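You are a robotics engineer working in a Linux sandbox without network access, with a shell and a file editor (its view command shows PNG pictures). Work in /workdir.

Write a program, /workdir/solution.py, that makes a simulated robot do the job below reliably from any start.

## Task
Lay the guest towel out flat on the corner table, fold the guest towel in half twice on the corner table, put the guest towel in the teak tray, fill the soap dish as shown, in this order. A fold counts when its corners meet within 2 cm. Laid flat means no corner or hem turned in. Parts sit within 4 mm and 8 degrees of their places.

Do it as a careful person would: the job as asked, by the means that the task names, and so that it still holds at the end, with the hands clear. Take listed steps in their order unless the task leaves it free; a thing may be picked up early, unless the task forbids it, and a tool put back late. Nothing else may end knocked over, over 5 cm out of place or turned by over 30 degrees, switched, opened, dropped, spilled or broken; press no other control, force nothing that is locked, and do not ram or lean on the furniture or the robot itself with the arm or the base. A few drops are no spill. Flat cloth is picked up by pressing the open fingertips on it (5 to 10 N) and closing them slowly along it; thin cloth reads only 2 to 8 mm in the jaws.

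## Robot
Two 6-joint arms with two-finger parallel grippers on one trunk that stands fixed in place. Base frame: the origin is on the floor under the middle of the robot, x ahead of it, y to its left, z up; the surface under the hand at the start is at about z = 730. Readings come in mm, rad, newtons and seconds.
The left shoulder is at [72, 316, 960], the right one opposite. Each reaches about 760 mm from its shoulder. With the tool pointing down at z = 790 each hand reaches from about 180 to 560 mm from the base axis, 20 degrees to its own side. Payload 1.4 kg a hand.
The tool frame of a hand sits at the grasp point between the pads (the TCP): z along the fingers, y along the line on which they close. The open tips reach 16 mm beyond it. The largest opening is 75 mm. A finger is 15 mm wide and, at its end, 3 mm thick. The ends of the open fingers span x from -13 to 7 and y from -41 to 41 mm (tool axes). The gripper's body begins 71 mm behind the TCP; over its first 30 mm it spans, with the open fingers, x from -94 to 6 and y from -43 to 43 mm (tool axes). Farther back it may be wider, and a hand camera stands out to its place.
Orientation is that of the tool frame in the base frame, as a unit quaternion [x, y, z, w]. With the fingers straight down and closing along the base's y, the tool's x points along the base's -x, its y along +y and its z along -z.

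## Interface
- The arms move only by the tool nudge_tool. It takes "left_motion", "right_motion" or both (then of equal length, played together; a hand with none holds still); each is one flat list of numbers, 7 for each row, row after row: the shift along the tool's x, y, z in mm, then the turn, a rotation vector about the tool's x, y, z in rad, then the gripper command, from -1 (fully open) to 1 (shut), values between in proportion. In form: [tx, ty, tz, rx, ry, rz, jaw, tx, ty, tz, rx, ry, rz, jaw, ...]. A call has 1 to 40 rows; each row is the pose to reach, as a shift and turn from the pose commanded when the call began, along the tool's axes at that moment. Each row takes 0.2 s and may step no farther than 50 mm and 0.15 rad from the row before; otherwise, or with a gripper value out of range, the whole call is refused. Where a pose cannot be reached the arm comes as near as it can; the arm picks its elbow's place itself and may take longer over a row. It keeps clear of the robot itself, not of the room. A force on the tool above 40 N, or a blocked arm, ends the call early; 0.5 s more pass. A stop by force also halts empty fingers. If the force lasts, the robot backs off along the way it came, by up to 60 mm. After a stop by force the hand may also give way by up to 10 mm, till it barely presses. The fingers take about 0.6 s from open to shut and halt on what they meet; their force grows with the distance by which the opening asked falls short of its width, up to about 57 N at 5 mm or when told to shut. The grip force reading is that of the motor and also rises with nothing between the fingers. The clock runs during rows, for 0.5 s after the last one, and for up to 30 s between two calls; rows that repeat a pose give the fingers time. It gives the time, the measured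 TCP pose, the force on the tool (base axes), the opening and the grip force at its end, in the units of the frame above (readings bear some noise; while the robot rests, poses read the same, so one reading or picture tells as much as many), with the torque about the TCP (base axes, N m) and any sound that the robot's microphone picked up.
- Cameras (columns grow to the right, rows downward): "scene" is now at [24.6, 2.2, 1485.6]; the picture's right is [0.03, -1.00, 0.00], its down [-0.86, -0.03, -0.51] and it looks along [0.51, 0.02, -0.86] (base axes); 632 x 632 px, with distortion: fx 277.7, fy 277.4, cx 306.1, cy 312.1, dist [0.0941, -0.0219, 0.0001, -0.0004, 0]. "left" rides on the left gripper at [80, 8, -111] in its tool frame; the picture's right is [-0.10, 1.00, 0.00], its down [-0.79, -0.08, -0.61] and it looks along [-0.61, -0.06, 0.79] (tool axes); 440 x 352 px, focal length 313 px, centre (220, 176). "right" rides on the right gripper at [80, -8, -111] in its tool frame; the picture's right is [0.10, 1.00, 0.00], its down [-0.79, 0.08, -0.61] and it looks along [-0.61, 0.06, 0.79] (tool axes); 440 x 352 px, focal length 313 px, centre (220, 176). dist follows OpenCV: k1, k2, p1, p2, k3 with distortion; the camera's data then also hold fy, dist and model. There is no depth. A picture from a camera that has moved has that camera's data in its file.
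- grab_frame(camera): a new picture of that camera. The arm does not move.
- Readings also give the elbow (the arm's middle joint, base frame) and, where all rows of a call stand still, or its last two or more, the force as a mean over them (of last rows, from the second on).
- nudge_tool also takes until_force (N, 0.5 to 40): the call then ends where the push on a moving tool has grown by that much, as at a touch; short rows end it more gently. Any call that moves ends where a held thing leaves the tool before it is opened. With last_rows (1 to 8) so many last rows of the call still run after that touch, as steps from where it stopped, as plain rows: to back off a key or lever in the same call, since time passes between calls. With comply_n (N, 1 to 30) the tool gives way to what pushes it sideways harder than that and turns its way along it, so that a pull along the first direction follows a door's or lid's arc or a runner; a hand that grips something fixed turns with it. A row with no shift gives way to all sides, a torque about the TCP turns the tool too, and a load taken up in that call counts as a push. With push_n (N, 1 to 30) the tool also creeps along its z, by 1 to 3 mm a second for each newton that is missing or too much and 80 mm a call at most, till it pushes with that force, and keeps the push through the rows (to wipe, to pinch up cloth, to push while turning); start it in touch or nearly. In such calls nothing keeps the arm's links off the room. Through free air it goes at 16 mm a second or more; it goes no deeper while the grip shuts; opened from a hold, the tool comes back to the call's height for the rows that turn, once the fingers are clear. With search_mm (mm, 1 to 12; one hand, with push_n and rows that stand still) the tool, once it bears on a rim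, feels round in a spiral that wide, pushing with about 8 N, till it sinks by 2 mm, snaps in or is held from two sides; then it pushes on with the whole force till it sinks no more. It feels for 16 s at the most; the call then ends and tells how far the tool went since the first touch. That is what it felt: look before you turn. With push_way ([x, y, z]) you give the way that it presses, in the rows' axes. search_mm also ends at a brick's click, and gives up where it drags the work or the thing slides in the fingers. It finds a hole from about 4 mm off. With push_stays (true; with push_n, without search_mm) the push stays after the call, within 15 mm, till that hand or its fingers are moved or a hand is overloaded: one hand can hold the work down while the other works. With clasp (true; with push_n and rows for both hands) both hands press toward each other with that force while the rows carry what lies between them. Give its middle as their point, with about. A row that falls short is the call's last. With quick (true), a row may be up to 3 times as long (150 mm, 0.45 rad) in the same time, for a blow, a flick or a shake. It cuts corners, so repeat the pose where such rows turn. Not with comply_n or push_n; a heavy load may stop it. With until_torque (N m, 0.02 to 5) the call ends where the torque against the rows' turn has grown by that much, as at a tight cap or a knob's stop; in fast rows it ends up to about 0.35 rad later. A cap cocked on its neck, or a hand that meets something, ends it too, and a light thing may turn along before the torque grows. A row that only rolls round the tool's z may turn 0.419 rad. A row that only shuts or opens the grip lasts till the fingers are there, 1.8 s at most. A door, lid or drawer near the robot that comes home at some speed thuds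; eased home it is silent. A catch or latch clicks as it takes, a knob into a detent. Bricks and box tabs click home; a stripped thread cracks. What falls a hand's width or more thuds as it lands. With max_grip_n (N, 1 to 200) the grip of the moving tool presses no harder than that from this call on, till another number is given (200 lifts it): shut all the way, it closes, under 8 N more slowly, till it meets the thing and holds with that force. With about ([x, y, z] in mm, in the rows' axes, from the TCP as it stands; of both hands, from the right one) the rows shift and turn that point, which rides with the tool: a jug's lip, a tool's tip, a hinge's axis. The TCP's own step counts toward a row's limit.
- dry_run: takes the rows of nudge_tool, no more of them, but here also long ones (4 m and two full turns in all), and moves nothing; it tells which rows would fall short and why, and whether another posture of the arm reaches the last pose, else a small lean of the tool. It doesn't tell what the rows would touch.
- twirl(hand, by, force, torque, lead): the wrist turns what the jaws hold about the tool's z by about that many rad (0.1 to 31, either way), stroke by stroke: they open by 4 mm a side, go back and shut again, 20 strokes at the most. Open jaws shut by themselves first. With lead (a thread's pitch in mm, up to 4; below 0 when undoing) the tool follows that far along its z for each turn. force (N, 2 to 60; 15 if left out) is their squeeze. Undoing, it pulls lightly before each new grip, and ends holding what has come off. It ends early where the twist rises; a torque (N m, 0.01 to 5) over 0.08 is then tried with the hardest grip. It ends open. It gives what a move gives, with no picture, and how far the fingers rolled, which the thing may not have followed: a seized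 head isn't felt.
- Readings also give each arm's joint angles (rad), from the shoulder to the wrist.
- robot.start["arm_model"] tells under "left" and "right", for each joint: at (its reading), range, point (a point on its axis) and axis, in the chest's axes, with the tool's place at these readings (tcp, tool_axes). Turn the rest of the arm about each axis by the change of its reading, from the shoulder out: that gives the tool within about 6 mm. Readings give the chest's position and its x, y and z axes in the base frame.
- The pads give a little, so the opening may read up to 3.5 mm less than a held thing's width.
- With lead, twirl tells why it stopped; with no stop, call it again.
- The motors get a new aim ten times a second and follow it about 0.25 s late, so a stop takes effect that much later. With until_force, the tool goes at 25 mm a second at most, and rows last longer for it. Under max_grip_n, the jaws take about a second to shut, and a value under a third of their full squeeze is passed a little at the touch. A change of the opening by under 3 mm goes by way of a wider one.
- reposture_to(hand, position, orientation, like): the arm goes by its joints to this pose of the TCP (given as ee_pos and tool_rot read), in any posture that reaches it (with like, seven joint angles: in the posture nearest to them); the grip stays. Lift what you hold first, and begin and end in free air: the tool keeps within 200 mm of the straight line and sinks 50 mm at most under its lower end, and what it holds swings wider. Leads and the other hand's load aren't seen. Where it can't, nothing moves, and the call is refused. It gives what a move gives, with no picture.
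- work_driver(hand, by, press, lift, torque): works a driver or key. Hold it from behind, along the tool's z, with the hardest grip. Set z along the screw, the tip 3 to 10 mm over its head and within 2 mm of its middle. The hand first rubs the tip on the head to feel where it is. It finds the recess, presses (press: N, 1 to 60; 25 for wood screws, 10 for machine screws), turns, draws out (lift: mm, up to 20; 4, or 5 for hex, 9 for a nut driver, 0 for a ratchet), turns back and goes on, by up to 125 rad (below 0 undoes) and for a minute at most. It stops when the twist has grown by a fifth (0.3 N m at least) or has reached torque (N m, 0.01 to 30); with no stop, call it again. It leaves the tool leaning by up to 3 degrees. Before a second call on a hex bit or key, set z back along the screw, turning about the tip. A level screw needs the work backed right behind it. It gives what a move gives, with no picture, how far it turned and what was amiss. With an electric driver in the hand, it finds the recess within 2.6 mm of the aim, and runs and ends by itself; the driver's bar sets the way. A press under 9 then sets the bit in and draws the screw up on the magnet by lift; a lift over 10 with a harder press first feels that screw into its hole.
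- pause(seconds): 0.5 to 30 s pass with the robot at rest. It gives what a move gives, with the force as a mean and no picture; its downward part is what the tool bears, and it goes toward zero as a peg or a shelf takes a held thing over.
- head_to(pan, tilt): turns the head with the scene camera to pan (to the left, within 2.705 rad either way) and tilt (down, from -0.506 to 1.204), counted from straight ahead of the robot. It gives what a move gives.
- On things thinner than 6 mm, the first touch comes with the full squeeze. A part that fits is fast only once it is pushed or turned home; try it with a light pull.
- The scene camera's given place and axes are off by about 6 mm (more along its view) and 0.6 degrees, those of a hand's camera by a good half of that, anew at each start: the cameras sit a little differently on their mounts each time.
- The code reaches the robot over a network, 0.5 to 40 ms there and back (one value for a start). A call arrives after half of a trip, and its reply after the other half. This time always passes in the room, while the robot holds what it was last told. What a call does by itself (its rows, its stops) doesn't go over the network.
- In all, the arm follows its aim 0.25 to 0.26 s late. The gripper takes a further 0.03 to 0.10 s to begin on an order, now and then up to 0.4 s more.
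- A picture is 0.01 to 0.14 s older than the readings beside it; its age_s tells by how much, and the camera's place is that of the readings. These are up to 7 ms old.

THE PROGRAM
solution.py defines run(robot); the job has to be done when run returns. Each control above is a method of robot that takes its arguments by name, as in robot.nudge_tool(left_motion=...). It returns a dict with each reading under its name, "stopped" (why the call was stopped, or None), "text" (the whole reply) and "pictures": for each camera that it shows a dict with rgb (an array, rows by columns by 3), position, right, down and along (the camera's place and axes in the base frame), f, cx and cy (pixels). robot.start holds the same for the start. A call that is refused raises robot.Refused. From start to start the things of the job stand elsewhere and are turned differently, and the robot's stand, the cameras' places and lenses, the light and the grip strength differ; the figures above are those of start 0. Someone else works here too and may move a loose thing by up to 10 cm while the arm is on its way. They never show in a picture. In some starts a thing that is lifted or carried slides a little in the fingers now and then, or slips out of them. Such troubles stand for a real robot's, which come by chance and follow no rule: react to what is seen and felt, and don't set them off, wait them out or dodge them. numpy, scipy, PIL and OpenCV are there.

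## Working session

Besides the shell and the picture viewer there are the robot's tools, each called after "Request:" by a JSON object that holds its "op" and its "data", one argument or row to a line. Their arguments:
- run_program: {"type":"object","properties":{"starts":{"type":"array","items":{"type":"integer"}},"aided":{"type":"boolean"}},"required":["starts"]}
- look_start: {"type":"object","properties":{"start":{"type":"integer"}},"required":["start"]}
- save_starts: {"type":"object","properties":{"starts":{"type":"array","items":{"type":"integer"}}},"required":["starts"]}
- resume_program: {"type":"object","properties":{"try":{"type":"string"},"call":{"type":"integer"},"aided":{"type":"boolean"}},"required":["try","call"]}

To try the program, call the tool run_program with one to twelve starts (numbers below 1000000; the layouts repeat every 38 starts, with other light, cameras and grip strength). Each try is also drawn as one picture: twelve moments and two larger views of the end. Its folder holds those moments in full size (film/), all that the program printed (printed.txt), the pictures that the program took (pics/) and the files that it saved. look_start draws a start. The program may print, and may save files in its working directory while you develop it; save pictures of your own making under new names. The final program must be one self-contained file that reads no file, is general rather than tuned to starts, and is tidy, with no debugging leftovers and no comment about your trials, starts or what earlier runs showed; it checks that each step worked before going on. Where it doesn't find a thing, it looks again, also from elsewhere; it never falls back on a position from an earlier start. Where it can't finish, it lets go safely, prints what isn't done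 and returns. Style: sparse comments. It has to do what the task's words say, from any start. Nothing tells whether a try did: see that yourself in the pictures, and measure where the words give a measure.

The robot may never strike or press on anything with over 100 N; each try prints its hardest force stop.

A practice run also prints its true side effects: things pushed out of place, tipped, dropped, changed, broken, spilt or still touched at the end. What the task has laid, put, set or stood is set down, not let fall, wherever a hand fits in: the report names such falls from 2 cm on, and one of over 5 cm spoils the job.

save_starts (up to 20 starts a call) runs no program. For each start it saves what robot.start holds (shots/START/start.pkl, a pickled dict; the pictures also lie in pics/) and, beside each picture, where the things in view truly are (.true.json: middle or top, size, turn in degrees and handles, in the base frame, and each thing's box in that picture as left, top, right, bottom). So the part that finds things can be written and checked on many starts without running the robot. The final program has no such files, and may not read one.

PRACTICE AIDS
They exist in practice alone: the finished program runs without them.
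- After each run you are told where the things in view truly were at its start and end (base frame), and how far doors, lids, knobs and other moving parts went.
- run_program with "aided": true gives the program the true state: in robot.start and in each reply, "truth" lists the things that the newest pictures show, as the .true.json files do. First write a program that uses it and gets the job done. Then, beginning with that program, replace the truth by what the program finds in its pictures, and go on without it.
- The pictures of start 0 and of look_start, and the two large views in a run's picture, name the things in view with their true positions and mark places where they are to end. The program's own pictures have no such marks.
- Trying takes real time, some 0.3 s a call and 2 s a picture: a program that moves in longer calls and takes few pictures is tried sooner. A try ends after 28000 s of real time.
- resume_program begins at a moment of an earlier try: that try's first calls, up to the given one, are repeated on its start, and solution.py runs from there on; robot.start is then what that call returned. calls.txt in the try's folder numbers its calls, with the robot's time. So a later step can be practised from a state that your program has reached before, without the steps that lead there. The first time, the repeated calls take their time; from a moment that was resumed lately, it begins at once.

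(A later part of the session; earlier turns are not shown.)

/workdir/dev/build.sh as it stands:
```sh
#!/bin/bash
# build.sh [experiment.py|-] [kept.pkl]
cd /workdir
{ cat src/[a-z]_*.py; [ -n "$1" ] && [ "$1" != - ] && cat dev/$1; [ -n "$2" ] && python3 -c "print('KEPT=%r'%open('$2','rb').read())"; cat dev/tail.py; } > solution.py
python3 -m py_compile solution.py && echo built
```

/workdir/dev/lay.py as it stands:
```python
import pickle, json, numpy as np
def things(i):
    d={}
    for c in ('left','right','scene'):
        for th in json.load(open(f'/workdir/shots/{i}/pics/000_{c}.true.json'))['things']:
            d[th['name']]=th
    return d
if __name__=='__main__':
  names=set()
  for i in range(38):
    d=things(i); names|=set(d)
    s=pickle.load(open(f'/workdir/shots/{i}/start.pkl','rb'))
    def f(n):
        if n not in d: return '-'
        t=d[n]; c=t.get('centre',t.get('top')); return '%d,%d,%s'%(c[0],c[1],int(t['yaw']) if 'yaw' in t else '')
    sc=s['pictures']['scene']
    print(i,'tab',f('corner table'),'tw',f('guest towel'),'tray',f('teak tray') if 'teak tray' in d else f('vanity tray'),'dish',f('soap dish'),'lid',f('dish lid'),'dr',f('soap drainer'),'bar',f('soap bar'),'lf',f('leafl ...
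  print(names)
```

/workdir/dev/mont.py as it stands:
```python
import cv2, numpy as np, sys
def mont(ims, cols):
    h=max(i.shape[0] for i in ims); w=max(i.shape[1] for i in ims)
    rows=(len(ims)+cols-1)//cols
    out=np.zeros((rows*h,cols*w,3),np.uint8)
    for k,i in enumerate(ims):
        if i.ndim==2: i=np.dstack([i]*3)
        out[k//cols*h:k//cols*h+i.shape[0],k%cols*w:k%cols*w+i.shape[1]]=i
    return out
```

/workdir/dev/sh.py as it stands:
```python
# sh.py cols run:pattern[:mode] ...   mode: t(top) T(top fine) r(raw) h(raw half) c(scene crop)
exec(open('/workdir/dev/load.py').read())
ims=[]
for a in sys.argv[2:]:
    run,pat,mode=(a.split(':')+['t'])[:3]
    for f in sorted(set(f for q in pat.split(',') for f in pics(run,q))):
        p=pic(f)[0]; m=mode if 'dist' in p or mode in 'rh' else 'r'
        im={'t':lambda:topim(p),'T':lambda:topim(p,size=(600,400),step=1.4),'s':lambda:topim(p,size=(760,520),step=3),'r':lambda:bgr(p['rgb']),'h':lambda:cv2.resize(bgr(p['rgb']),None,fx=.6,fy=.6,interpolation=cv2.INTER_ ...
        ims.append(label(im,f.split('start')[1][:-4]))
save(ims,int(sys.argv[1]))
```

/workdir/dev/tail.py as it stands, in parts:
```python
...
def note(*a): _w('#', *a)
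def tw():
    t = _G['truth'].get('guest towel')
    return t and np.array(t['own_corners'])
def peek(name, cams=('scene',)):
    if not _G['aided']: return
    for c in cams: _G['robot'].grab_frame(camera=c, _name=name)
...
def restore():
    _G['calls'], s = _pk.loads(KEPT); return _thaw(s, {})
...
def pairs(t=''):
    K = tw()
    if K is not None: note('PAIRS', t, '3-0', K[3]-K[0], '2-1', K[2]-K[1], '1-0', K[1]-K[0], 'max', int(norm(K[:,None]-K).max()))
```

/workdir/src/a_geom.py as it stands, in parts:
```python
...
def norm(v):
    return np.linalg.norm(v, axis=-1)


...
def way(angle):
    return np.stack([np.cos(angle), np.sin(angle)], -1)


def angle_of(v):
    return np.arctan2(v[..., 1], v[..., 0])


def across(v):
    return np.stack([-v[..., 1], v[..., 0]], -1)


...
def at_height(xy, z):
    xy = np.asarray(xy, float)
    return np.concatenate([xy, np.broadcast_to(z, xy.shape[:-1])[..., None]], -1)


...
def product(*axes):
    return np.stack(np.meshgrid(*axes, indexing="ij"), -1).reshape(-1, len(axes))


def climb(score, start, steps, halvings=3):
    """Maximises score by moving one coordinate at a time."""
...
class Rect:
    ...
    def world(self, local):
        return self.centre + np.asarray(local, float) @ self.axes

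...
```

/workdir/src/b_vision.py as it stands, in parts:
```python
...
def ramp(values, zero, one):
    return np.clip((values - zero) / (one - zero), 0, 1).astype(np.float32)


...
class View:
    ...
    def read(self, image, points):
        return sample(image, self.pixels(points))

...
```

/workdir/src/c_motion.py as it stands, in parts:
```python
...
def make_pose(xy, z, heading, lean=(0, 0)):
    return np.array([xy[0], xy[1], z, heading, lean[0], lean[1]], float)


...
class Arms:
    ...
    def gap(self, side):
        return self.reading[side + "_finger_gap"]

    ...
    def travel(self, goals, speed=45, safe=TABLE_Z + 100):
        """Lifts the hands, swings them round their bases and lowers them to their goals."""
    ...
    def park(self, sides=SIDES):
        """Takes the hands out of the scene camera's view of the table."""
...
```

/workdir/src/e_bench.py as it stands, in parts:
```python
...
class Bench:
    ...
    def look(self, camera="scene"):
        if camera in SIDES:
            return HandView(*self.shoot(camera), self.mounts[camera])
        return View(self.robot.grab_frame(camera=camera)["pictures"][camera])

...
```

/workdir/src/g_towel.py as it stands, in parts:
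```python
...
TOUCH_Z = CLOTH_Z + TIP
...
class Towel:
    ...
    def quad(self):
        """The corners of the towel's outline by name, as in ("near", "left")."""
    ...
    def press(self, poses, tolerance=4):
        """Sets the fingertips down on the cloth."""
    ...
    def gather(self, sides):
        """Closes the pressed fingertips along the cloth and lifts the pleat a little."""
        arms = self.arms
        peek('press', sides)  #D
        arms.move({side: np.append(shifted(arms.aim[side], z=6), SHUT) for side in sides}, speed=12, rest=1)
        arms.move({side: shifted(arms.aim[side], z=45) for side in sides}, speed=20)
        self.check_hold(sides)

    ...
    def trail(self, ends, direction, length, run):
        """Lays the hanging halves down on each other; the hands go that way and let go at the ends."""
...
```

```bash
cd /workdir && for s in 2 17 13 9 24 33; do echo "=== $s"; grep -E "^#|^@|!!|pic p..._s_|Trouble" runs/020_start$s/log.txt | cut -c1-190; done
```

```text
=== 2
# calib left [-1.1 -0.3  4.2] 0.63 [ 6.3 -9.4 -0.2] [-3.3  1.4]
# calib left [-1.1 -0.3  4.2] 0.67 [ 7.2 -6.4  0.3] [-3.1  1.7]
# calib left [-1.1 -0.3  4.2] 0.69 [ 6.3 -6.1  1.2] [-2.9  1.5]
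# calib right [-2.8 -0.4  0. ] 0.78 [-2.4 10.9 -5.5] [ 2.7 -0.1]
# calib right [-2.8 -0.4  0. ] 0.82 [-2.2  8.5 -6.3] [1.8 0. ]
# calib right [-2.8 -0.4  0. ] 0.8 [ 1.2  9.2 -5.2] [1.4 0.7]
# site [ 381.6 -215.5] [-120.  -40.] {'tray': -149, 'lid': 160, 'dish': 130, 'drainer': 203, 'bar': 70}
# tray off [  7.5 199.9] -2.15
# tray off [  3.4 -13. ] -0.43
@ keep heap call 27
# pinch right [ 306.9 -299. ] seen [3.5 9.5] fit 0.48 [-109.8  103.5 -108.1   -0.    -0. ]
37 pic p014_s_hang [[313,-100,775],[315,1,1104],[341,-84,1370],[282,-53,889]] 0.09 1370.0
# pinch left [ 294.  -158.5] seen [-0.2 -7.8] fit 0.76 [77.3 79.5 53.   0.   0. ]
# stretch 480 476.93
# stretch 505 498.34
# stretch 530 518.33
51 pic p018_s_diag [[499,74,985],[458,-366,792],[467,-522,1031],[487,-87,795]] 0.18 1031.0
# pinch left [465.7 -85.4] seen [  4.8 -10.2] fit 0.77 [11.1 93.9 11.9 13.5  2.8]
@ keep edge call 64
# stretch 400 398.85
# stretch 425 409.48
68 pic p022_s_edge [[196,37,795],[160,-452,812],[215,-439,1077],[238,16,1016]] 0.19 1077.0
70 pic p023_s_laid [[271,36,733],[276,-449,739],[519,-452,751],[531,0,735]] 0.78 762.0
@ keep flat call 75
# near [(array([264.5,  20. ]), array([128.2,  92.3]), np.float64(0.64)), (array([ 273.8, -451.6]), array([-114.2,   87.1]), np.float64(0.63))]
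# miss [array([ 2.8, -0.3,  0.3, -0. ,  0. ,  0. ]), array([ 3.5, -0.5,  1.1, -0. ,  0. ,  0. ])]
# near [(array([266.5,  22. ]), array([128.2,  92.3]), np.float64(0.75)), (array([ 276.8, -456.1]), array([-116.4,   84.3]), np.float64(0.62))]
# miss [array([ 4. , -3.1,  0.9,  0. ,  0. , -0. ]), array([ 1. , -0.8,  3.6, -0. ,  0. , -0. ])]
97 pic p033_s_up [[514,11,736],[465,-456,781],[501,-460,746],[526,27,767]] 0.11 901.0
# PAIRS  3-0 [12. 16. 31.] 2-1 [ 36.  -4. -35.] 1-0 [ -49. -467.   45.] max 488
99 pic p034_s_down [[453,9,734],[351,-461,733],[426,-466,733],[432,29,739]] 0.5 754.0
# PAIRS  3-0 [-21.  20.   5.] 2-1 [75. -5.  0.] 1-0 [-102. -470.   -1.] max 496
104 pic p036_s_half [[454,1,734],[371,-471,733],[447,-469,733],[433,20,739]] 0.53 756.0
# PAIRS half 3-0 [-21.  19.   5.] 2-1 [76.  2.  0.] 1-0 [ -83. -472.   -1.] max 494
@ keep half call 104
# stripe -4.5 5.73 0.5
# miss [ 1.4  0.4 -0.7  0.   0.  -0. ]
116 pic p041_s_up [[463,-353,773],[428,-369,766],[491,-379,805],[461,-344,770]] 0.06 1029.0
# PAIRS  3-0 [-2.  9. -3.] 2-1 [ 63. -10.  39.] 1-0 [-35. -16.  -7.] max 74
118 pic p042_s_down [[466,-253,738],[431,-266,738],[490,-236,733],[466,-244,733]] 0.26 786.0
# PAIRS  3-0 [ 0.  9. -5.] 2-1 [59. 30. -5.] 1-0 [-35. -13.   0.] max 66
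121 pic p043_s_quarter [[466,-257,738],[430,-270,738],[489,-241,733],[465,-248,733]] 0.27 762.0
# PAIRS quarter 3-0 [-1.  9. -5.] 2-1 [59. 29. -5.] 1-0 [-36. -13.   0.] max 65
@ keep quarter call 121
=== 17
# calib left [-2.6  2.1 -4. ] 0.68 [ -5.  -19.9  -0.9] [3.5 0. ]
# calib left [-2.6  2.1 -4. ] 0.74 [ -5.4 -19.2  -0.6] [3.6 0.6]
# calib left [-2.6  2.1 -4. ] 0.75 [ -4.7 -19.5  -0.9] [3.5 1. ]
# calib right [-0.8  1.8  4. ] 0.81 [-3.3 11.9 -2.8] [ 0.6 -0.2]
# calib right [-0.8  1.8  4. ] 0.86 [-5.8  9.8 -3.1] [ 0.5 -0.3]
# calib right [-0.8  1.8  4. ] 0.86 [-8.1  9.4 -2.9] [0.8 0.2]
# site [385.2  27.4] [-120.  -40.] {'tray': -89, 'lid': 191, 'dish': 149, 'drainer': 211, 'bar': 114}
# tray off [ -0.5 105. ] -16.28
# tray off [ 0.5 -6. ] 1.43
@ keep heap call 26
# pinch right [410.9  25.9] seen [-3.  -0.8] fit 0.47 [-81.8  91.4 -67.5   0.   -0. ]
36 pic p014_s_hang [[330,198,764],[364,255,1069],[349,168,1348],[282,220,880]] 0.09 1348.0
# pinch left [317.4 109.8] seen [ 0.  14.8] fit 0.37 [85.3 33.9 70.3  0.   0. ]
# stretch 480 466.1
47 pic p018_s_diag [[477,350,1012],[478,-48,811],[487,-235,1021],[475,188,842]] 0.19 1043.0
# pinch left [375.9 220.6] seen [ 0.  -1.8] fit 0.79 [ 34.9 112.2  34.9   0.    0. ]
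@ keep edge call 60
# stretch 400 400.22
# stretch 425 423.42
# stretch 450 438.32
65 pic p022_s_edge [[232,277,819],[163,-204,810],[227,-206,1056],[225,257,1032]] 0.18 1069.0
67 pic p023_s_laid [[276,284,733],[266,-211,742],[530,-199,748],[490,256,733]] 0.86 759.0
@ keep flat call 72
# near [(array([270.6, 292.4]), array([129. ,  88.9]), np.float64(0.62)), (array([ 261.4, -212. ]), array([-132. ,   91.1]), np.float64(0.82))]
# miss [array([ 1. ,  0.3, -2.9,  0. ,  0. ,  0. ]), array([ 0.3, -0.6, -1. ,  0. ,  0. , -0. ])]
# near [(array([267.1, 289.9]), array([132.2,  90.6]), np.float64(0.65)), (array([ 260.7, -212. ]), array([-132. ,   91.1]), np.float64(0.81))]
# miss [array([ 0.2,  0.6, -2.4,  0. ,  0. ,  0. ]), array([ 1. ,  1.3, -0.8,  0. ,  0. ,  0. ])]
93 pic p033_s_up [[502,273,756],[490,-214,752],[517,-220,754],[503,271,775]] 0.12 903.0
# PAIRS  3-0 [ 1. -2. 19.] 2-1 [27. -6.  2.] 1-0 [ -12. -487.   -4.] max 493
95 pic p034_s_down [[425,272,733],[429,-223,733],[436,-223,738],[417,273,739]] 0.49 754.0
# PAIRS  3-0 [-8.  1.  6.] 2-1 [7. 0. 5.] 1-0 [   4. -495.    0.] max 496
100 pic p036_s_half [[434,267,733],[439,-218,733],[446,-218,738],[427,268,739]] 0.5 746.0
# PAIRS half 3-0 [-7.  1.  6.] 2-1 [7. 0. 5.] 1-0 [   5. -485.    0.] max 486
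@ keep half call 100
# stripe -8.75 2.86 0.5
# miss [1.5 1.4 1.9 0.  0.  0. ]
113 pic p041_s_up [[478,-117,759],[475,-124,758],[490,-161,787],[475,-111,767]] 0.07 1013.0
# PAIRS  3-0 [-3.  6.  8.] 2-1 [ 15. -37.  29.] 1-0 [-3. -7. -1.] max 55
115 pic p042_s_down [[469,-18,733],[466,-24,736],[491,1,738],[477,13,733]] 0.25 789.0
# PAIRS  3-0 [ 8. 31.  0.] 2-1 [25. 25.  2.] 1-0 [-3. -6.  3.] max 38
118 pic p043_s_quarter [[469,-19,733],[466,-25,736],[491,0,737],[477,12,733]] 0.27 760.0
# PAIRS quarter 3-0 [ 8. 31.  0.] 2-1 [25. 25.  1.] 1-0 [-3. -6.  3.] max 38
@ keep quarter call 118
=== 13
# calib left [-4.1 -0.4 -2. ] 0.67 [ -1.6 -14.1  -2.5] [4.6 2.1]
# calib left [-4.1 -0.4 -2. ] 0.63 [ -1.1 -13.   -2.4] [4.3 3. ]
# calib left [-4.1 -0.4 -2. ] 0.73 [ -0.  -13.1  -2.2] [3.9 3.4]
# calib right [ 3.4  0.2 -0.8] 0.82 [14.7  2.  -1.9] [-2.4 -1.9]
# calib right [ 3.4  0.2 -0.8] 0.79 [16.6 -1.1  1.9] [-2.5 -1.5]
# calib right [ 3.4  0.2 -0.8] 0.79 [19.4 -4.8  2.9] [-1.7 -1.9]
# site [369.2 -48.6] [-115.  -40.] {'tray': -147, 'lid': 155, 'dish': 122, 'drainer': 230, 'bar': 41}
# tray off [ -0.9 180. ] 4.87
# tray off [-0.1 19.5] 0.29
@ keep heap call 27
# pinch right [ 425.1 -149.1] seen [ 7.8 -6. ] fit 0.49 [-91.6  96.9 -82.    0.   -0. ]
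37 pic p014_s_hang [[359,73,758],[391,170,1070],[344,87,1340],[264,109,878]] 0.09 1340.0
# pinch left [301.   12.9] seen [4.  8.8] fit 0.69 [78.1 85.4 57.4  0.   0. ]
# stretch 480 479.14
# stretch 505 500.3
# stretch 530 524.0
# stretch 555 543.51
51 pic p018_s_diag [[475,250,1021],[453,-189,793],[471,-352,1017],[474,81,813]] 0.15 1027.0
# pinch left [419.4  88.4] seen [7.5 3. ] fit 0.77 [17.2 95.3 15.4  0.   0. ]
@ keep edge call 65
# stretch 400 402.31
# stretch 425 418.61
# stretch 450 429.62
70 pic p022_s_edge [[168,193,803],[163,-295,798],[212,-288,1064],[209,172,1052]] 0.17 1069.0
72 pic p023_s_laid [[240,197,733],[251,-300,735],[515,-274,748],[508,177,741]] 0.85 756.0
@ keep flat call 77
# near [(array([232. , 203.6]), array([137.3,  90. ]), np.float64(0.71)), (array([ 247.8, -293.9]), array([-130.5,   93.4]), np.float64(0.81))]
# miss [array([-0.9,  0.2, -3.1,  0. , -0. ,  0. ]), array([ 1. , -1. , -2.8, -0. , -0. , -0. ])]
# near [(array([230.7, 201.1]), array([137.3,  90. ]), np.float64(0.64)), (array([ 248.6, -295.4]), array([-130.5,   93.4]), np.float64(0.85))]
# miss [array([ 1.3, -1.1, -3.4, -0. ,  0. , -0. ]), array([ 2.5,  0.3, -2.6,  0. ,  0. , -0. ])]
98 pic p033_s_up [[488,193,756],[499,-301,751],[501,-307,783],[519,186,776]] 0.14 910.0
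# PAIRS  3-0 [31. -7. 20.] 2-1 [ 2. -6. 32.] 1-0 [  11. -494.   -5.] max 500
100 pic p034_s_down [[416,189,733],[420,-306,733],[391,-313,737],[406,182,742]] 0.51 764.0
# PAIRS  3-0 [-10.  -7.   9.] 2-1 [-29.  -7.   4.] 1-0 [   4. -495.    0.] max 502
105 pic p036_s_half [[423,184,733],[425,-302,733],[397,-311,738],[414,177,742]] 0.53 747.0
# PAIRS half 3-0 [-9. -7.  9.] 2-1 [-28.  -9.   5.] 1-0 [   2. -486.    0.] max 495
@ keep half call 105
# stripe -13.0 0.0 0.5
# miss [ 2.   2.8 -0.6 -0.   0.   0. ]
118 pic p041_s_up [[458,-195,740],[462,-210,770],[457,-219,782],[456,-178,767]] 0.06 1012.0
# PAIRS  3-0 [-2. 17. 27.] 2-1 [-5. -9. 12.] 1-0 [  4. -15.  30.] max 48
120 pic p042_s_down [[456,-133,733],[466,-108,741],[460,-104,749],[466,-92,733]] 0.26 777.0
# PAIRS  3-0 [10. 41.  0.] 2-1 [-6.  4.  8.] 1-0 [10. 25.  8.] max 42
123 pic p043_s_quarter [[456,-136,733],[466,-111,741],[460,-107,750],[466,-94,733]] 0.27 763.0
# PAIRS quarter 3-0 [10. 42.  0.] 2-1 [-6.  4.  9.] 1-0 [10. 25.  8.] max 43
@ keep quarter call 123
=== 9
# calib left [-0.8  4.9 -4. ] 0.6 [-15.8 -18.3   2.3] [ 1.8 -0.3]
# calib left [-0.8  4.9 -4. ] 0.69 [-15.8 -15.5   2.3] [ 1.7 -0. ]
# calib left [-0.8  4.9 -4. ] 0.71 [-15.4 -14.9   2.4] [1.7 0.2]
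# calib right [1.9 0.5 5. ] 0.81 [-3.  -5.4 -2.9] [-1.7 -2.1]
# calib right [1.9 0.5 5. ] 0.84 [ -1.7 -11.2  -1.5] [-1. -2.]
# calib right [1.9 0.5 5. ] 0.87 [ -2.  -13.4  -0.4] [-0.8 -1.2]
# site [431.1 -44.3] [-120.  -40.] {'tray': -97, 'lid': 111, 'dish': 125, 'drainer': 195, 'bar': 49}
# tray off [ -0.3 125. ] 1.29
# tray off [ 0.4 21.5] -2.15
@ keep heap call 27
# pinch right [502.6 -61.7] seen [ -7.  -11.5] fit 0.45 [-82.7  99.  -83.4   0.   -0. ]
38 pic p014_s_hang [[344,103,749],[332,105,1064],[417,119,1317],[485,99,871]] 0.1 1327.0
# pinch left [360.4  -3. ] seen [-19.  -21.8] fit 0.25 [117.9 100.8 -76.4   0.   -0. ]
# stretch 480 479.21
# stretch 505 498.74
# stretch 530 518.61
51 pic p018_s_diag [[508,237,1034],[511,-150,788],[529,-329,991],[519,75,796]] 0.15 1035.0
# pinch left [511.3  86.8] seen [ -6.5 -13.2] fit 0.90 [ 5.6 94.   5.2  0.   0. ]
@ keep edge call 64
# stretch 400 396.3
# stretch 425 414.6
# stretch 450 426.71
69 pic p022_s_edge [[249,210,786],[256,-40,885],[269,-270,1032],[274,173,1051]] 0.18 1062.0
71 pic p023_s_laid [[315,220,733],[462,-39,733],[571,-276,737],[573,177,742]] 0.49 759.0
@ keep flat call 76
# near [(array([294.2, 214.4]), array([139.5,  84.3]), np.float64(0.31)), (array([ 580.5, -272.6]), array([-89.7,  75.7]), np.float64(0.32))]
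# miss [array([ 3.4, -1.7, -0.9, -0. ,  0. ,  0. ]), array([ 1.6,  1.7, 14.5,  0. ,  0.9,  0. ])]
# near [(array([301.7, 219.4]), array([127.3,  86.6]), np.float64(0.6)), (array([ 578.2, -267.6]), array([-75.4,  71.1]), np.float64(0.17))]
# miss [array([ 3.1, -1. , -0.7,  0. ,  0. , -0. ]), array([3.3, 0.6, 2.9, 0. , 0. , 0. ])]
    raise Trouble("the towel is not in the fingers")
<run_path>.Trouble: the towel is not in the fingers
=== 24
# calib left [ 0.6  1.3 -4.2] 0.67 [-19.4  -5.4   2.8] [3.9 0.4]
# calib left [ 0.6  1.3 -4.2] 0.69 [-19.4  -4.2   3.2] [3.6 0.7]
# calib left [ 0.6  1.3 -4.2] 0.7 [-19.   -3.7   3.5] [3.7 0.8]
# calib right [-1.4  1.8  0. ] 0.84 [-1.   2.7  4.3] [-2.5  0.7]
# calib right [-1.4  1.8  0. ] 0.86 [ 2.8 -5.   4.1] [-2.2  0.8]
# calib right [-1.4  1.8  0. ] 0.8 [ 6.2 -9.8  2.1] [-2.2  0.6]
# site [479.8 -58.4] [-120.  -40.] {'tray': -135, 'lid': 65, 'dish': 125, 'drainer': 132, 'bar': 78}
# tray off [  0.8 155. ] 8.57
# tray off [ 6.5 -7. ] -4.3
@ keep heap call 27
# pinch right [ 416.1 -131.1] seen [-15.  19.] fit 0.75 [-109.3   85.    70.7    0.     0. ]
37 pic p014_s_hang [[515,63,873],[428,115,1146],[458,91,1249],[515,131,964]] 0.08 1346.0
# pinch left [ 548.3 -116.6] seen [-2.5 12.5] fit 0.72 [  26.9   89.  -150.6   27.1   21.9]
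# stretch 480 457.93
50 pic p018_s_diag [[621,158,983],[588,-214,816],[588,-327,978],[497,115,883]] 0.22 1050.0
# pinch left [393.5 157.2] seen [-2.5  6.5] fit 0.73 [ 36.2 106.9  36.2   0.    0. ]
@ keep edge call 63
# stretch 400 400.51
# stretch 425 422.51
# stretch 450 441.0
# stretch 475 451.41
69 pic p022_s_edge [[313,174,1069],[298,-196,854],[313,-313,1024],[282,145,1037]] 0.19 1080.0
71 pic p023_s_laid [[610,176,764],[476,-197,740],[613,-315,733],[574,156,736]] 0.28 777.0
@ keep flat call 76
# near [(array([525.6, 182.1]), array([143.6,  82.6]), np.float64(0.35)), (array([ 548. , -299.3]), array([-146.4,  102.6]), np.float64(0.42))]
# miss [array([ 4.9, -1.4, 19.6,  0. ,  0.7, -0.2]), array([ 1.3,  1.5, 22.4, -0. ,  0.1, -0.1])]
# near [(array([528.4, 175.1]), array([143.6,  80.3]), np.float64(0.26)), (array([ 559. , -298.5]), array([-143.5,  105.5]), np.float64(0.4))]
# miss [array([ 8.9, -0.5,  8.3, -0. ,  1.2, -0.9]), array([ 6.3,  2.3, 40.9,  0. ,  0.6, -0.2])]
    raise Trouble("the towel is not in the fingers")
<run_path>.Trouble: the towel is not in the fingers
=== 33
# calib left [2.4 3.4 2.2] 0.68 [ -5.4 -15.5   0.7] [-3.3  1.3]
# calib left [2.4 3.4 2.2] 0.72 [ -5.9 -12.8   0.9] [-3.1  1.4]
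# calib left [2.4 3.4 2.2] 0.77 [ -7.1 -11.8   0.8] [-3.1  1.5]
# calib right [ 4.9  0.  -4.8] 0.76 [-27.6  -5.6  -7.9] [ 4.8 -0.8]
# calib right [ 4.9  0.  -4.8] 0.84 [-21.  -10.7 -10.6] [4.4 0. ]
# calib right [ 4.9  0.  -4.8] 0.86 [-13.5  -7.7  -8.9] [3.7 0.7]
# site [ 427. -149.] [-120.  -40.] {'tray': -129, 'lid': 155, 'dish': 126, 'drainer': 170, 'bar': 42}
# tray off [  0. 160.] 0.0
# tray off [2.  3.5] -5.73
# tray off [13.5  0.5] -7.14
# tray off [14.  1.] -7.71
    raise Trouble("the tray did not slide to its place")
<run_path>.Trouble: the tray did not slide to its place
```

```bash
cd /workdir && ls runs/020_start2 | head -70 | tr '\n' ' '; python3 dev/sh.py 5 020_start2:_s_laid,026_s,_s_half,_s_quarter:s 020_start2:_s_edge:c 020_start17:_s_laid,026_s,_s_half,_s_quarter:s 020_start17:_s_edge:c 020_start13:_s_laid,026_s,_s_half,_s_quarter:s 020_start13:_s_edge:c
```

```text
calls.txt film film.png keep_edge.pkl keep_flat.pkl keep_half.pkl keep_heap.pkl keep_quarter.pkl log.txt p001_s.pkl p002_s.pkl p003_l.pkl p004_l.pkl p005_l.pkl p006_r.pkl p007_r.pkl p008_r.pkl p009_s.pkl p010_s.pkl p011_s.pkl p012_r.pkl p013_r_press.pkl p014_s_hang.pkl p015_s.pkl p016_l.pkl p017_l_press.pkl p018_s_diag.pkl p019_s.pkl p020_l.pkl p021_l_press.pkl p022_s_edge.pkl p023_s_laid.pkl p024_l_free.pkl p025_r_free.pkl p026_s.pkl p027_l.pkl p028_r.pkl p029_l.pkl p030_r.pkl p031_l_press.pkl p032_r_press.pkl p033_s_up.pkl p034_s_down.pkl p035_l_end.pkl p036_s_half.pkl p037_s.pkl p038_r.pkl p039_r_press.pkl p040_r_held.pkl p041_s_up.pkl p042_s_down.pkl p043_s_quarter.pkl p044_r_end.pkl pics printed.txt solution.py 
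```

View /workdir/v/s.png

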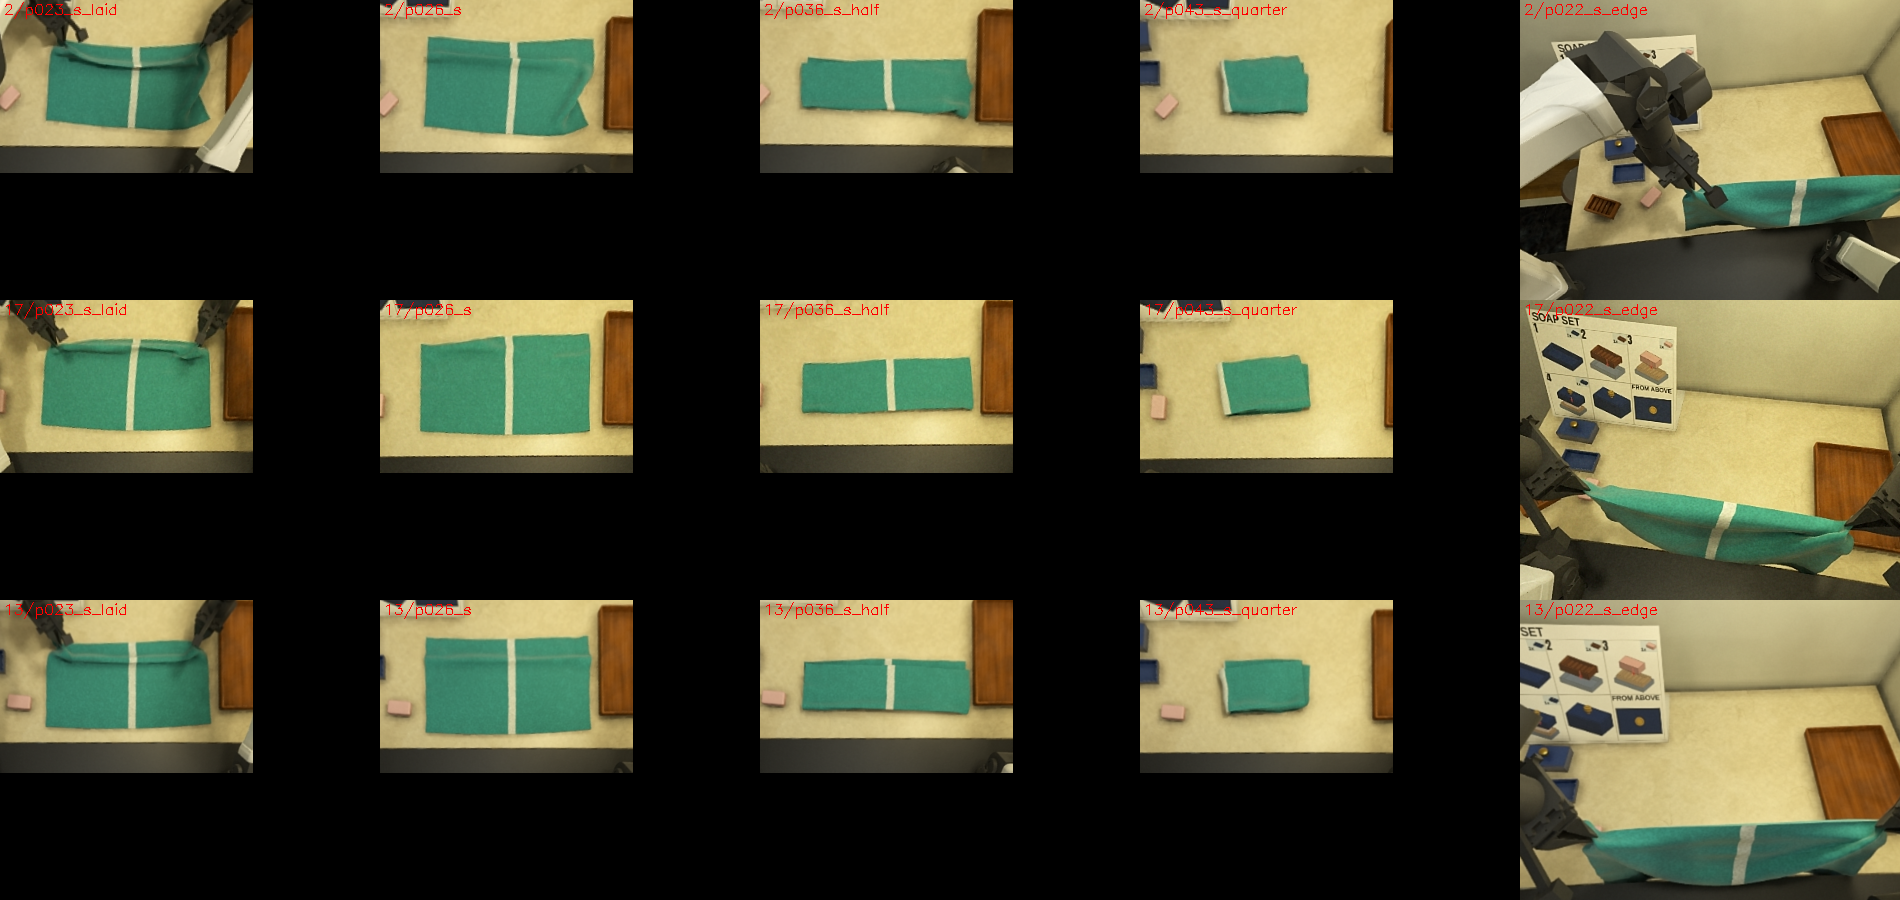

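```bash
cd /workdir && python3 dev/sh.py 5 020_start9:011_s,_s_hang,015_s,_s_diag,019_s,_s_edge,026_s:c 020_start9:016_l,020_l,017_l:r 020_start24:011_s,_s_hang,015_s,_s_diag,019_s,_s_edge,026_s:c  020_start24:012_r,016_l,020_l:r
```

```text
(no output)
```

View /workdir/v/s.png

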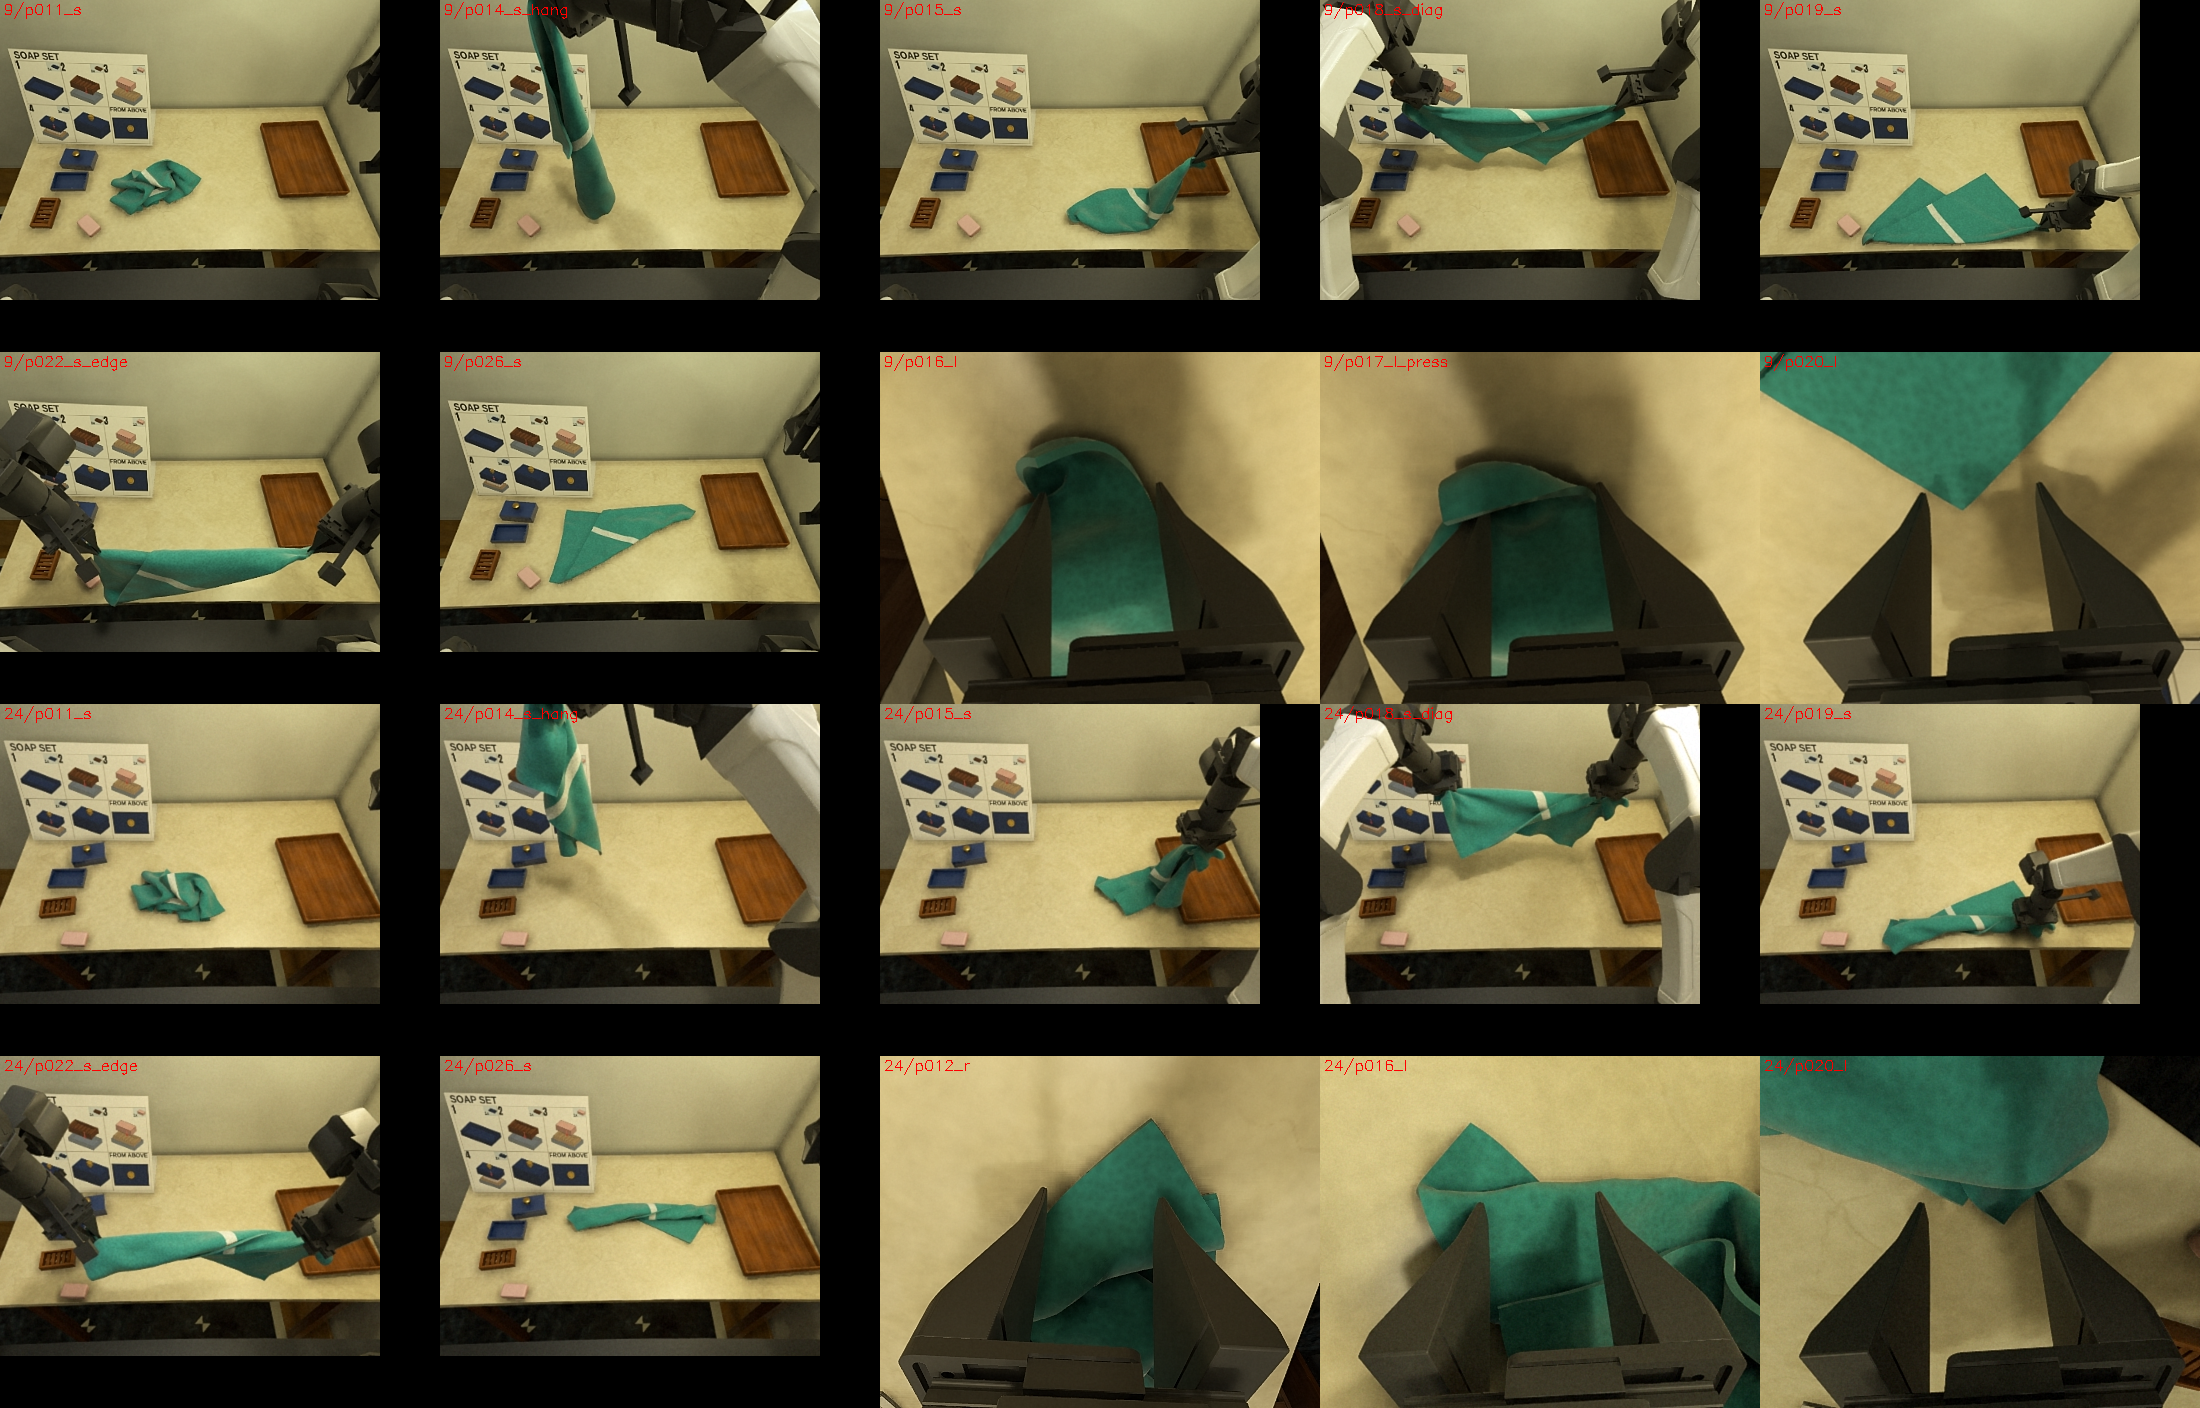

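```bash
cd /workdir && python3 dev/sh.py 5 020_start17:_l_end,038_r,_r_held,_r_end:r 020_start17:041_s:c 020_start13:_l_end,038_r,_r_held,_r_end:r 020_start13:041_s:c; cat dev/x6.py | head -40; grep -E "PAIRS" runs/018_start2/log.txt; python3 - <<'E'
exec(open('/workdir/dev/load.py').read()) if 0 else None
import pickle
p,t,l=pickle.load(open('/workdir/runs/020_start17/p043_s_quarter.pkl','rb'))
print([x for x in t if 'towel' in x['name']])
E
```

```text
def nip(w,poses,opening):
    a=w.arms
    lag={s:a.aim[s][:2]-a.pose(s)[:2] for s in poses}
    a.move({s:np.append(shifted(p,lag[s],12),opening) for s,p in poses.items()},speed=15,rest=1)
    a.settle({s:shifted(p,z=12) for s,p in poses.items()},1.5,2)
    a.move({s:shifted(a.aim[s],z=p[2]-PRESS-a.aim[s][2]) for s,p in poses.items()},speed=15,rest=1); peek('press',list(poses))
    note('miss',{s:a.pose(s)[:2]-p[:2] for s,p in poses.items()})
    a.move({s:np.append(shifted(a.aim[s],z=6),0) for s in poses},speed=14,rest=1)
def trail(w,start,d,L,rate=20):
    a=w.arms
    st=[(0,L+15),(100,L-20),(100+.5*L,.5*L),(100+.82*L,.15*L),(100+.92*L,2)]
    a.move({s:[shifted(p,d*x,z) for x,z in st] for s,p in start.items()},speed=rate,rest=1)
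def mism(): 
    K=tw(); note('corners',K.astype(int).tolist(),'pairs',[int(norm(K[i]-K[j])) for i,j in ((0,3),(1,2),(0,1),(2,3),(0,2),(1,3))])
def experiment(robot):
    S=restore(); w=S['w']; a=w.arms; b=w.bench; site=w.site
    Q,_=w.quad(); P={}; E={}
    for s in SIDES:
        n,f=Q['near',s].tip,Q['far',s].tip; E[s]=unit(f-n)
        P[s],c=a.stance(s,at_height((n+f)/2-SIGNS[s]*across(E[s])*18,TOUCH_Z),angle_of(E[s])+np.array([-1,1])*np.pi/2)
    T={}
    for e,k in (('far',1),('near',-1)):
        g={s:np.append(shifted(P[s],k*75*E[s],25),52) for s in SIDES}
        a.travel(g) if k==1 else a.move(g,rest=1)
        for s in SIDES: T[e,s]=fit_corner(b.look(s),Q[e,s],27); note(e,s,T[e,s].tip,T[e,s].tip-Q[e,s].tip,T[e,s].fit)
    for s in SIDES:
        n,f=T['near',s].tip,T['far',s].tip; note('edge',norm(f-n))
        P[s][:2]=(n+f)/2-SIGNS[s]*across(E[s])*18-frame(P[s])[:2]@[-3,0,TIP]
    nip(w,P,52)
    span=norm(P['left'][:2]-P['right'][:2]); note('span',span)
    H={s:make_pose(site.world((120,SIGNS[s]*(span+10)/2)),TOUCH_Z,P[s][3]-wrap(P[s][3]-site.yaw-np.pi/2,np.pi)) for s in SIDES}
    a.move({s:[shifted(P[s],z=150),shifted(H[s],z=160)] for s in SIDES},speed=20,rest=2); peek('a',['scene','left','right'])
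    trail(w,H,-site.axes[0],124); peek('b',['scene','left','right'])
    a.move({s:np.append(shifted(a.aim[s],-site.axes[0]*15,5),60) for s in SIDES},speed=14,rest=1)
    a.move({s:shifted(a.aim[s],-site.axes[0]*20,70) for s in SIDES},speed=20); peek('c',SIDES)
    a.park(); peek('d'); mism(); keep('half',w=w,home=S['home'])
    Q,o=w.quad(); c=np.mean([q.tip for q in Q.values()],0); h=angle_of(Q['near','left'].tip-Q['near','right'].tip)-np.pi/2
    s='right'; P=make_pose(c+[5,8],TOUCH_Z+3,h)
    a.travel({s:np.append(shifted(P,z=25),70)}); v=b.look(s)
    g=Grid(Rect(P,h,(110,120)),1.); m=1-v.chart(v.colours['teal'],g,736); m*=v.chart(v.light,g,736)>-1.2
[{'name': 'guest towel', 'centre': [399.0, 103.0, 742.0], 'corners': [[458.0, 236.0, 750.0], [314.0, 213.0, 751.0], [339.0, -32.0, 752.0], [491.0, 0.0, 737.0]], 'top_z': 760.0, 'own_corners': [[469.0, -19.0, 733.0], [466.0, -25.0, 736.0], [491.0, 0.0, 737.0], [477.0, 12.0, 733.0]], 'lies_open': 0.27}]
```

View /workdir/v/s.png

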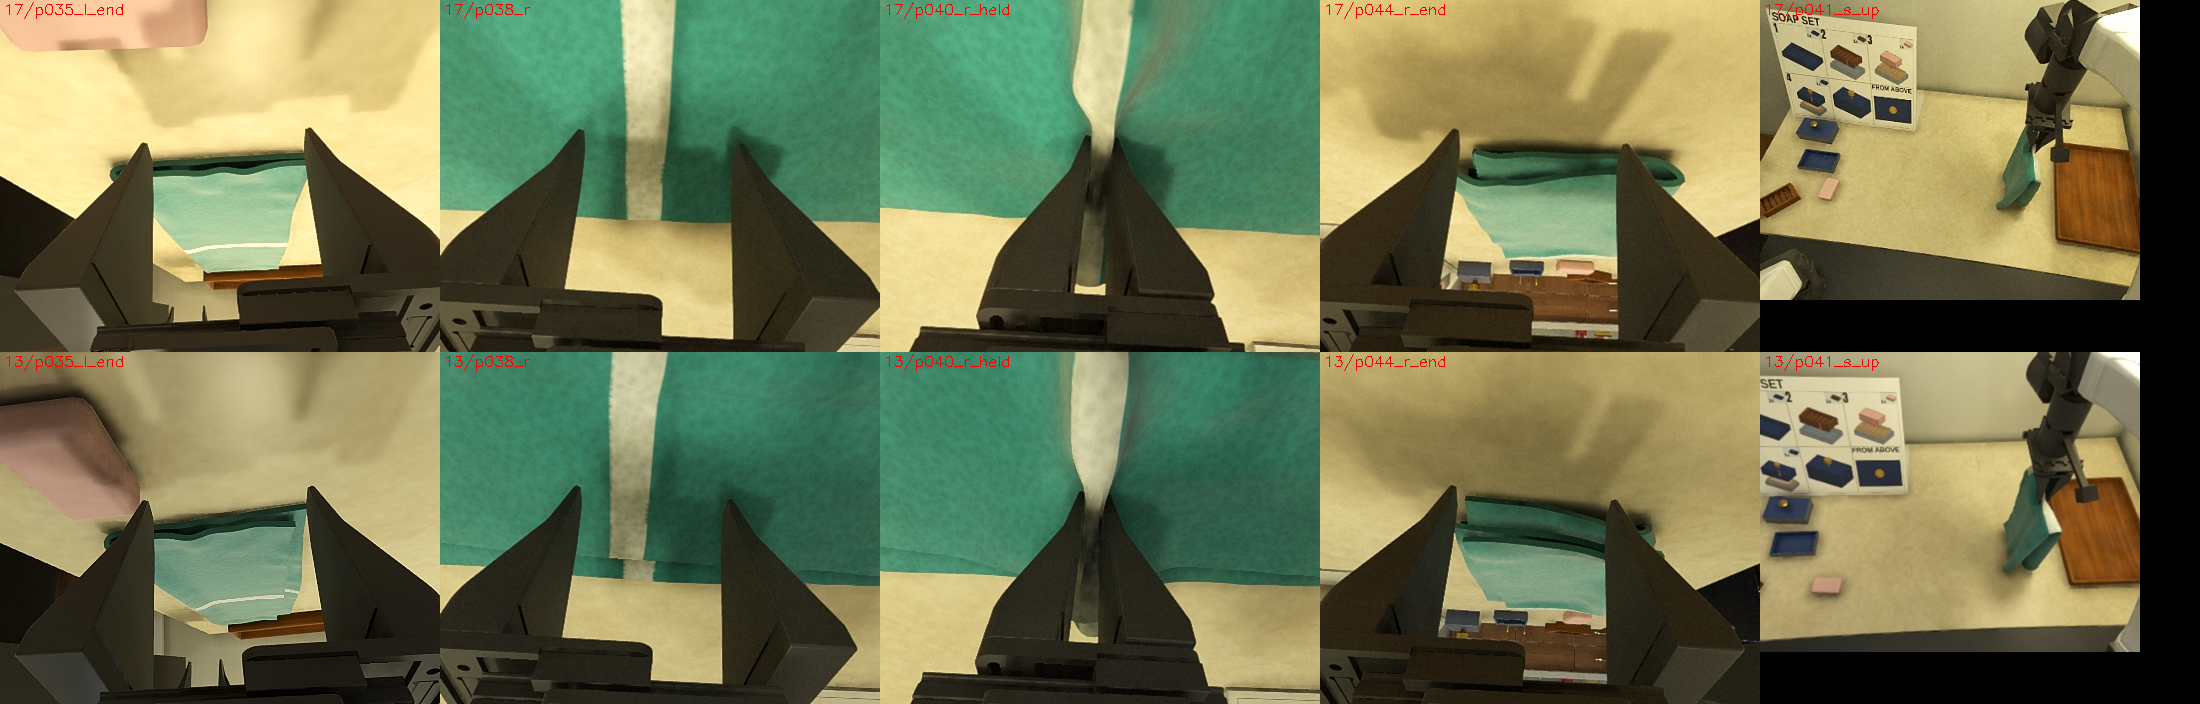

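```bash
cd /workdir && cat > dev/x9.py <<'E'
def stripe(w,s,c,h,opening):
    a=w.arms; b=w.bench
    a.travel({s:np.append(make_pose(c,TOUCH_Z+28,h),opening)}); v=b.look(s)
    m=(1-v.colours['teal'])*ramp(v.light,-1.5,-1)*v.clear
    def sc(t):
        t=np.asarray(t)[...,None,:]; u,d=product(np.linspace(-45,45,19),[-16,-13,-7,-4,4,7,13,16]).T
        pts=c+way(h+t[...,1])*u[:,None]+across(way(h))*(d+t[...,0])[...,None]
        return (v.read(m,at_height(pts,738))*np.sign(10-abs(d))).mean(-1)
    T=product(np.arange(-35,36,2),np.arange(-3,4)*.05); t,val=climb(sc,T[sc(T).argmax()],[1,.02]); note('stripe',t[0],np.degrees(t[1]),val)
    return c+across(way(h))*t[0],h+t[1]
def pp(t):
    peek(t); K=tw(); pairs(t); print(t,'3-0',K[3]-K[0],'2-1',K[2]-K[1],'1-0',K[1]-K[0],'max',int(norm(K[:,None]-K).max()))
def experiment(robot):
    S=restore(); w=S['w']; a=w.arms; b=w.bench; site=w.site
    OFF,OP=48,56
    Q,o=w.quad(); c=np.mean([q.tip for q in Q.values()],0); h=angle_of(Q['near','left'].tip-Q['near','right'].tip)-np.pi/2
    s='right'; c,_=stripe(w,s,c,h,OP)
    P=make_pose(c+OFF*way(h),TOUCH_Z+3,h); w.press({s:P},1.5); w.gather([s]); print(a.gap(s)); pp('held')
    w.trail({s:make_pose(site.world((OFF*.6,170)),TOUCH_Z+7,site.yaw)},site.axes[1],220,320); a.park(); pp('q')
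E
dev/build.sh x9.py runs/020_start17/keep_half.pkl
```

```text
built
```

Request:
{"op": "resume_program", "data": {
  "try": "020_start17",
  "call": 100,
  "aided": true
}}

```text
start 17: the program ran to its end; ended at 203 s after 17 calls; force stops 0; side effects: none; picture: runs/021_start17/film.png
truly, at the start (base frame, mm): guest towel middle [376.0, 196.0, 753.0], its own corners [[378.0, 302.0, 733.0], [349.0, 139.0, 733.0], [409.0, 27.0, 733.0], [420.0, 320.0, 733.0]], 23% lying open; corner table top [495.0, 80.0, 730.0], turned -90.0 degrees; vanity tray top [439.0, -254.0, 736.0], turned -74.0 degrees; soap drainer middle [289.0, 532.0, 741.0], turned 136.0 degrees; soap bar middle [341.0, 408.0, 740.0], turned -4.0 degrees; dish lid middle [541.0, 511.0, 756.0], turned -94.0 degrees; soap dish middle [432.0, 470.0, 738.0], turned -90.0 degrees; teak tray middle [439.0, -254.0, 744.0], turned -74.0 degrees
truly, at the end (base frame, mm): guest towel middle [407.0, 92.0, 744.0], its own corners [[504.0, -2.0, 733.0], [486.0, -16.0, 736.0], [505.0, 1.0, 743.0], [509.0, 18.0, 735.0]], 25% lying open; corner table top [495.0, 80.0, 730.0], turned -90.0 degrees; vanity tray top [439.0, -362.0, 736.0], turned -91.0 degrees; soap drainer middle [289.0, 532.0, 741.0], turned 136.0 degrees; soap bar middle [341.0, 408.0, 740.0], turned -4.0 degrees; dish lid middle [541.0, 511.0, 756.0], turned -94.0 degrees
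9.5
held 3-0 [-7.  1.  6.] 2-1 [7. 2. 5.] 1-0 [  -1. -441.    0.] max 442
q 3-0 [ 5. 20.  2.] 2-1 [19. 17.  7.] 1-0 [-18. -14.   3.] max 41
calls 117 sim 202.8 real 101
```

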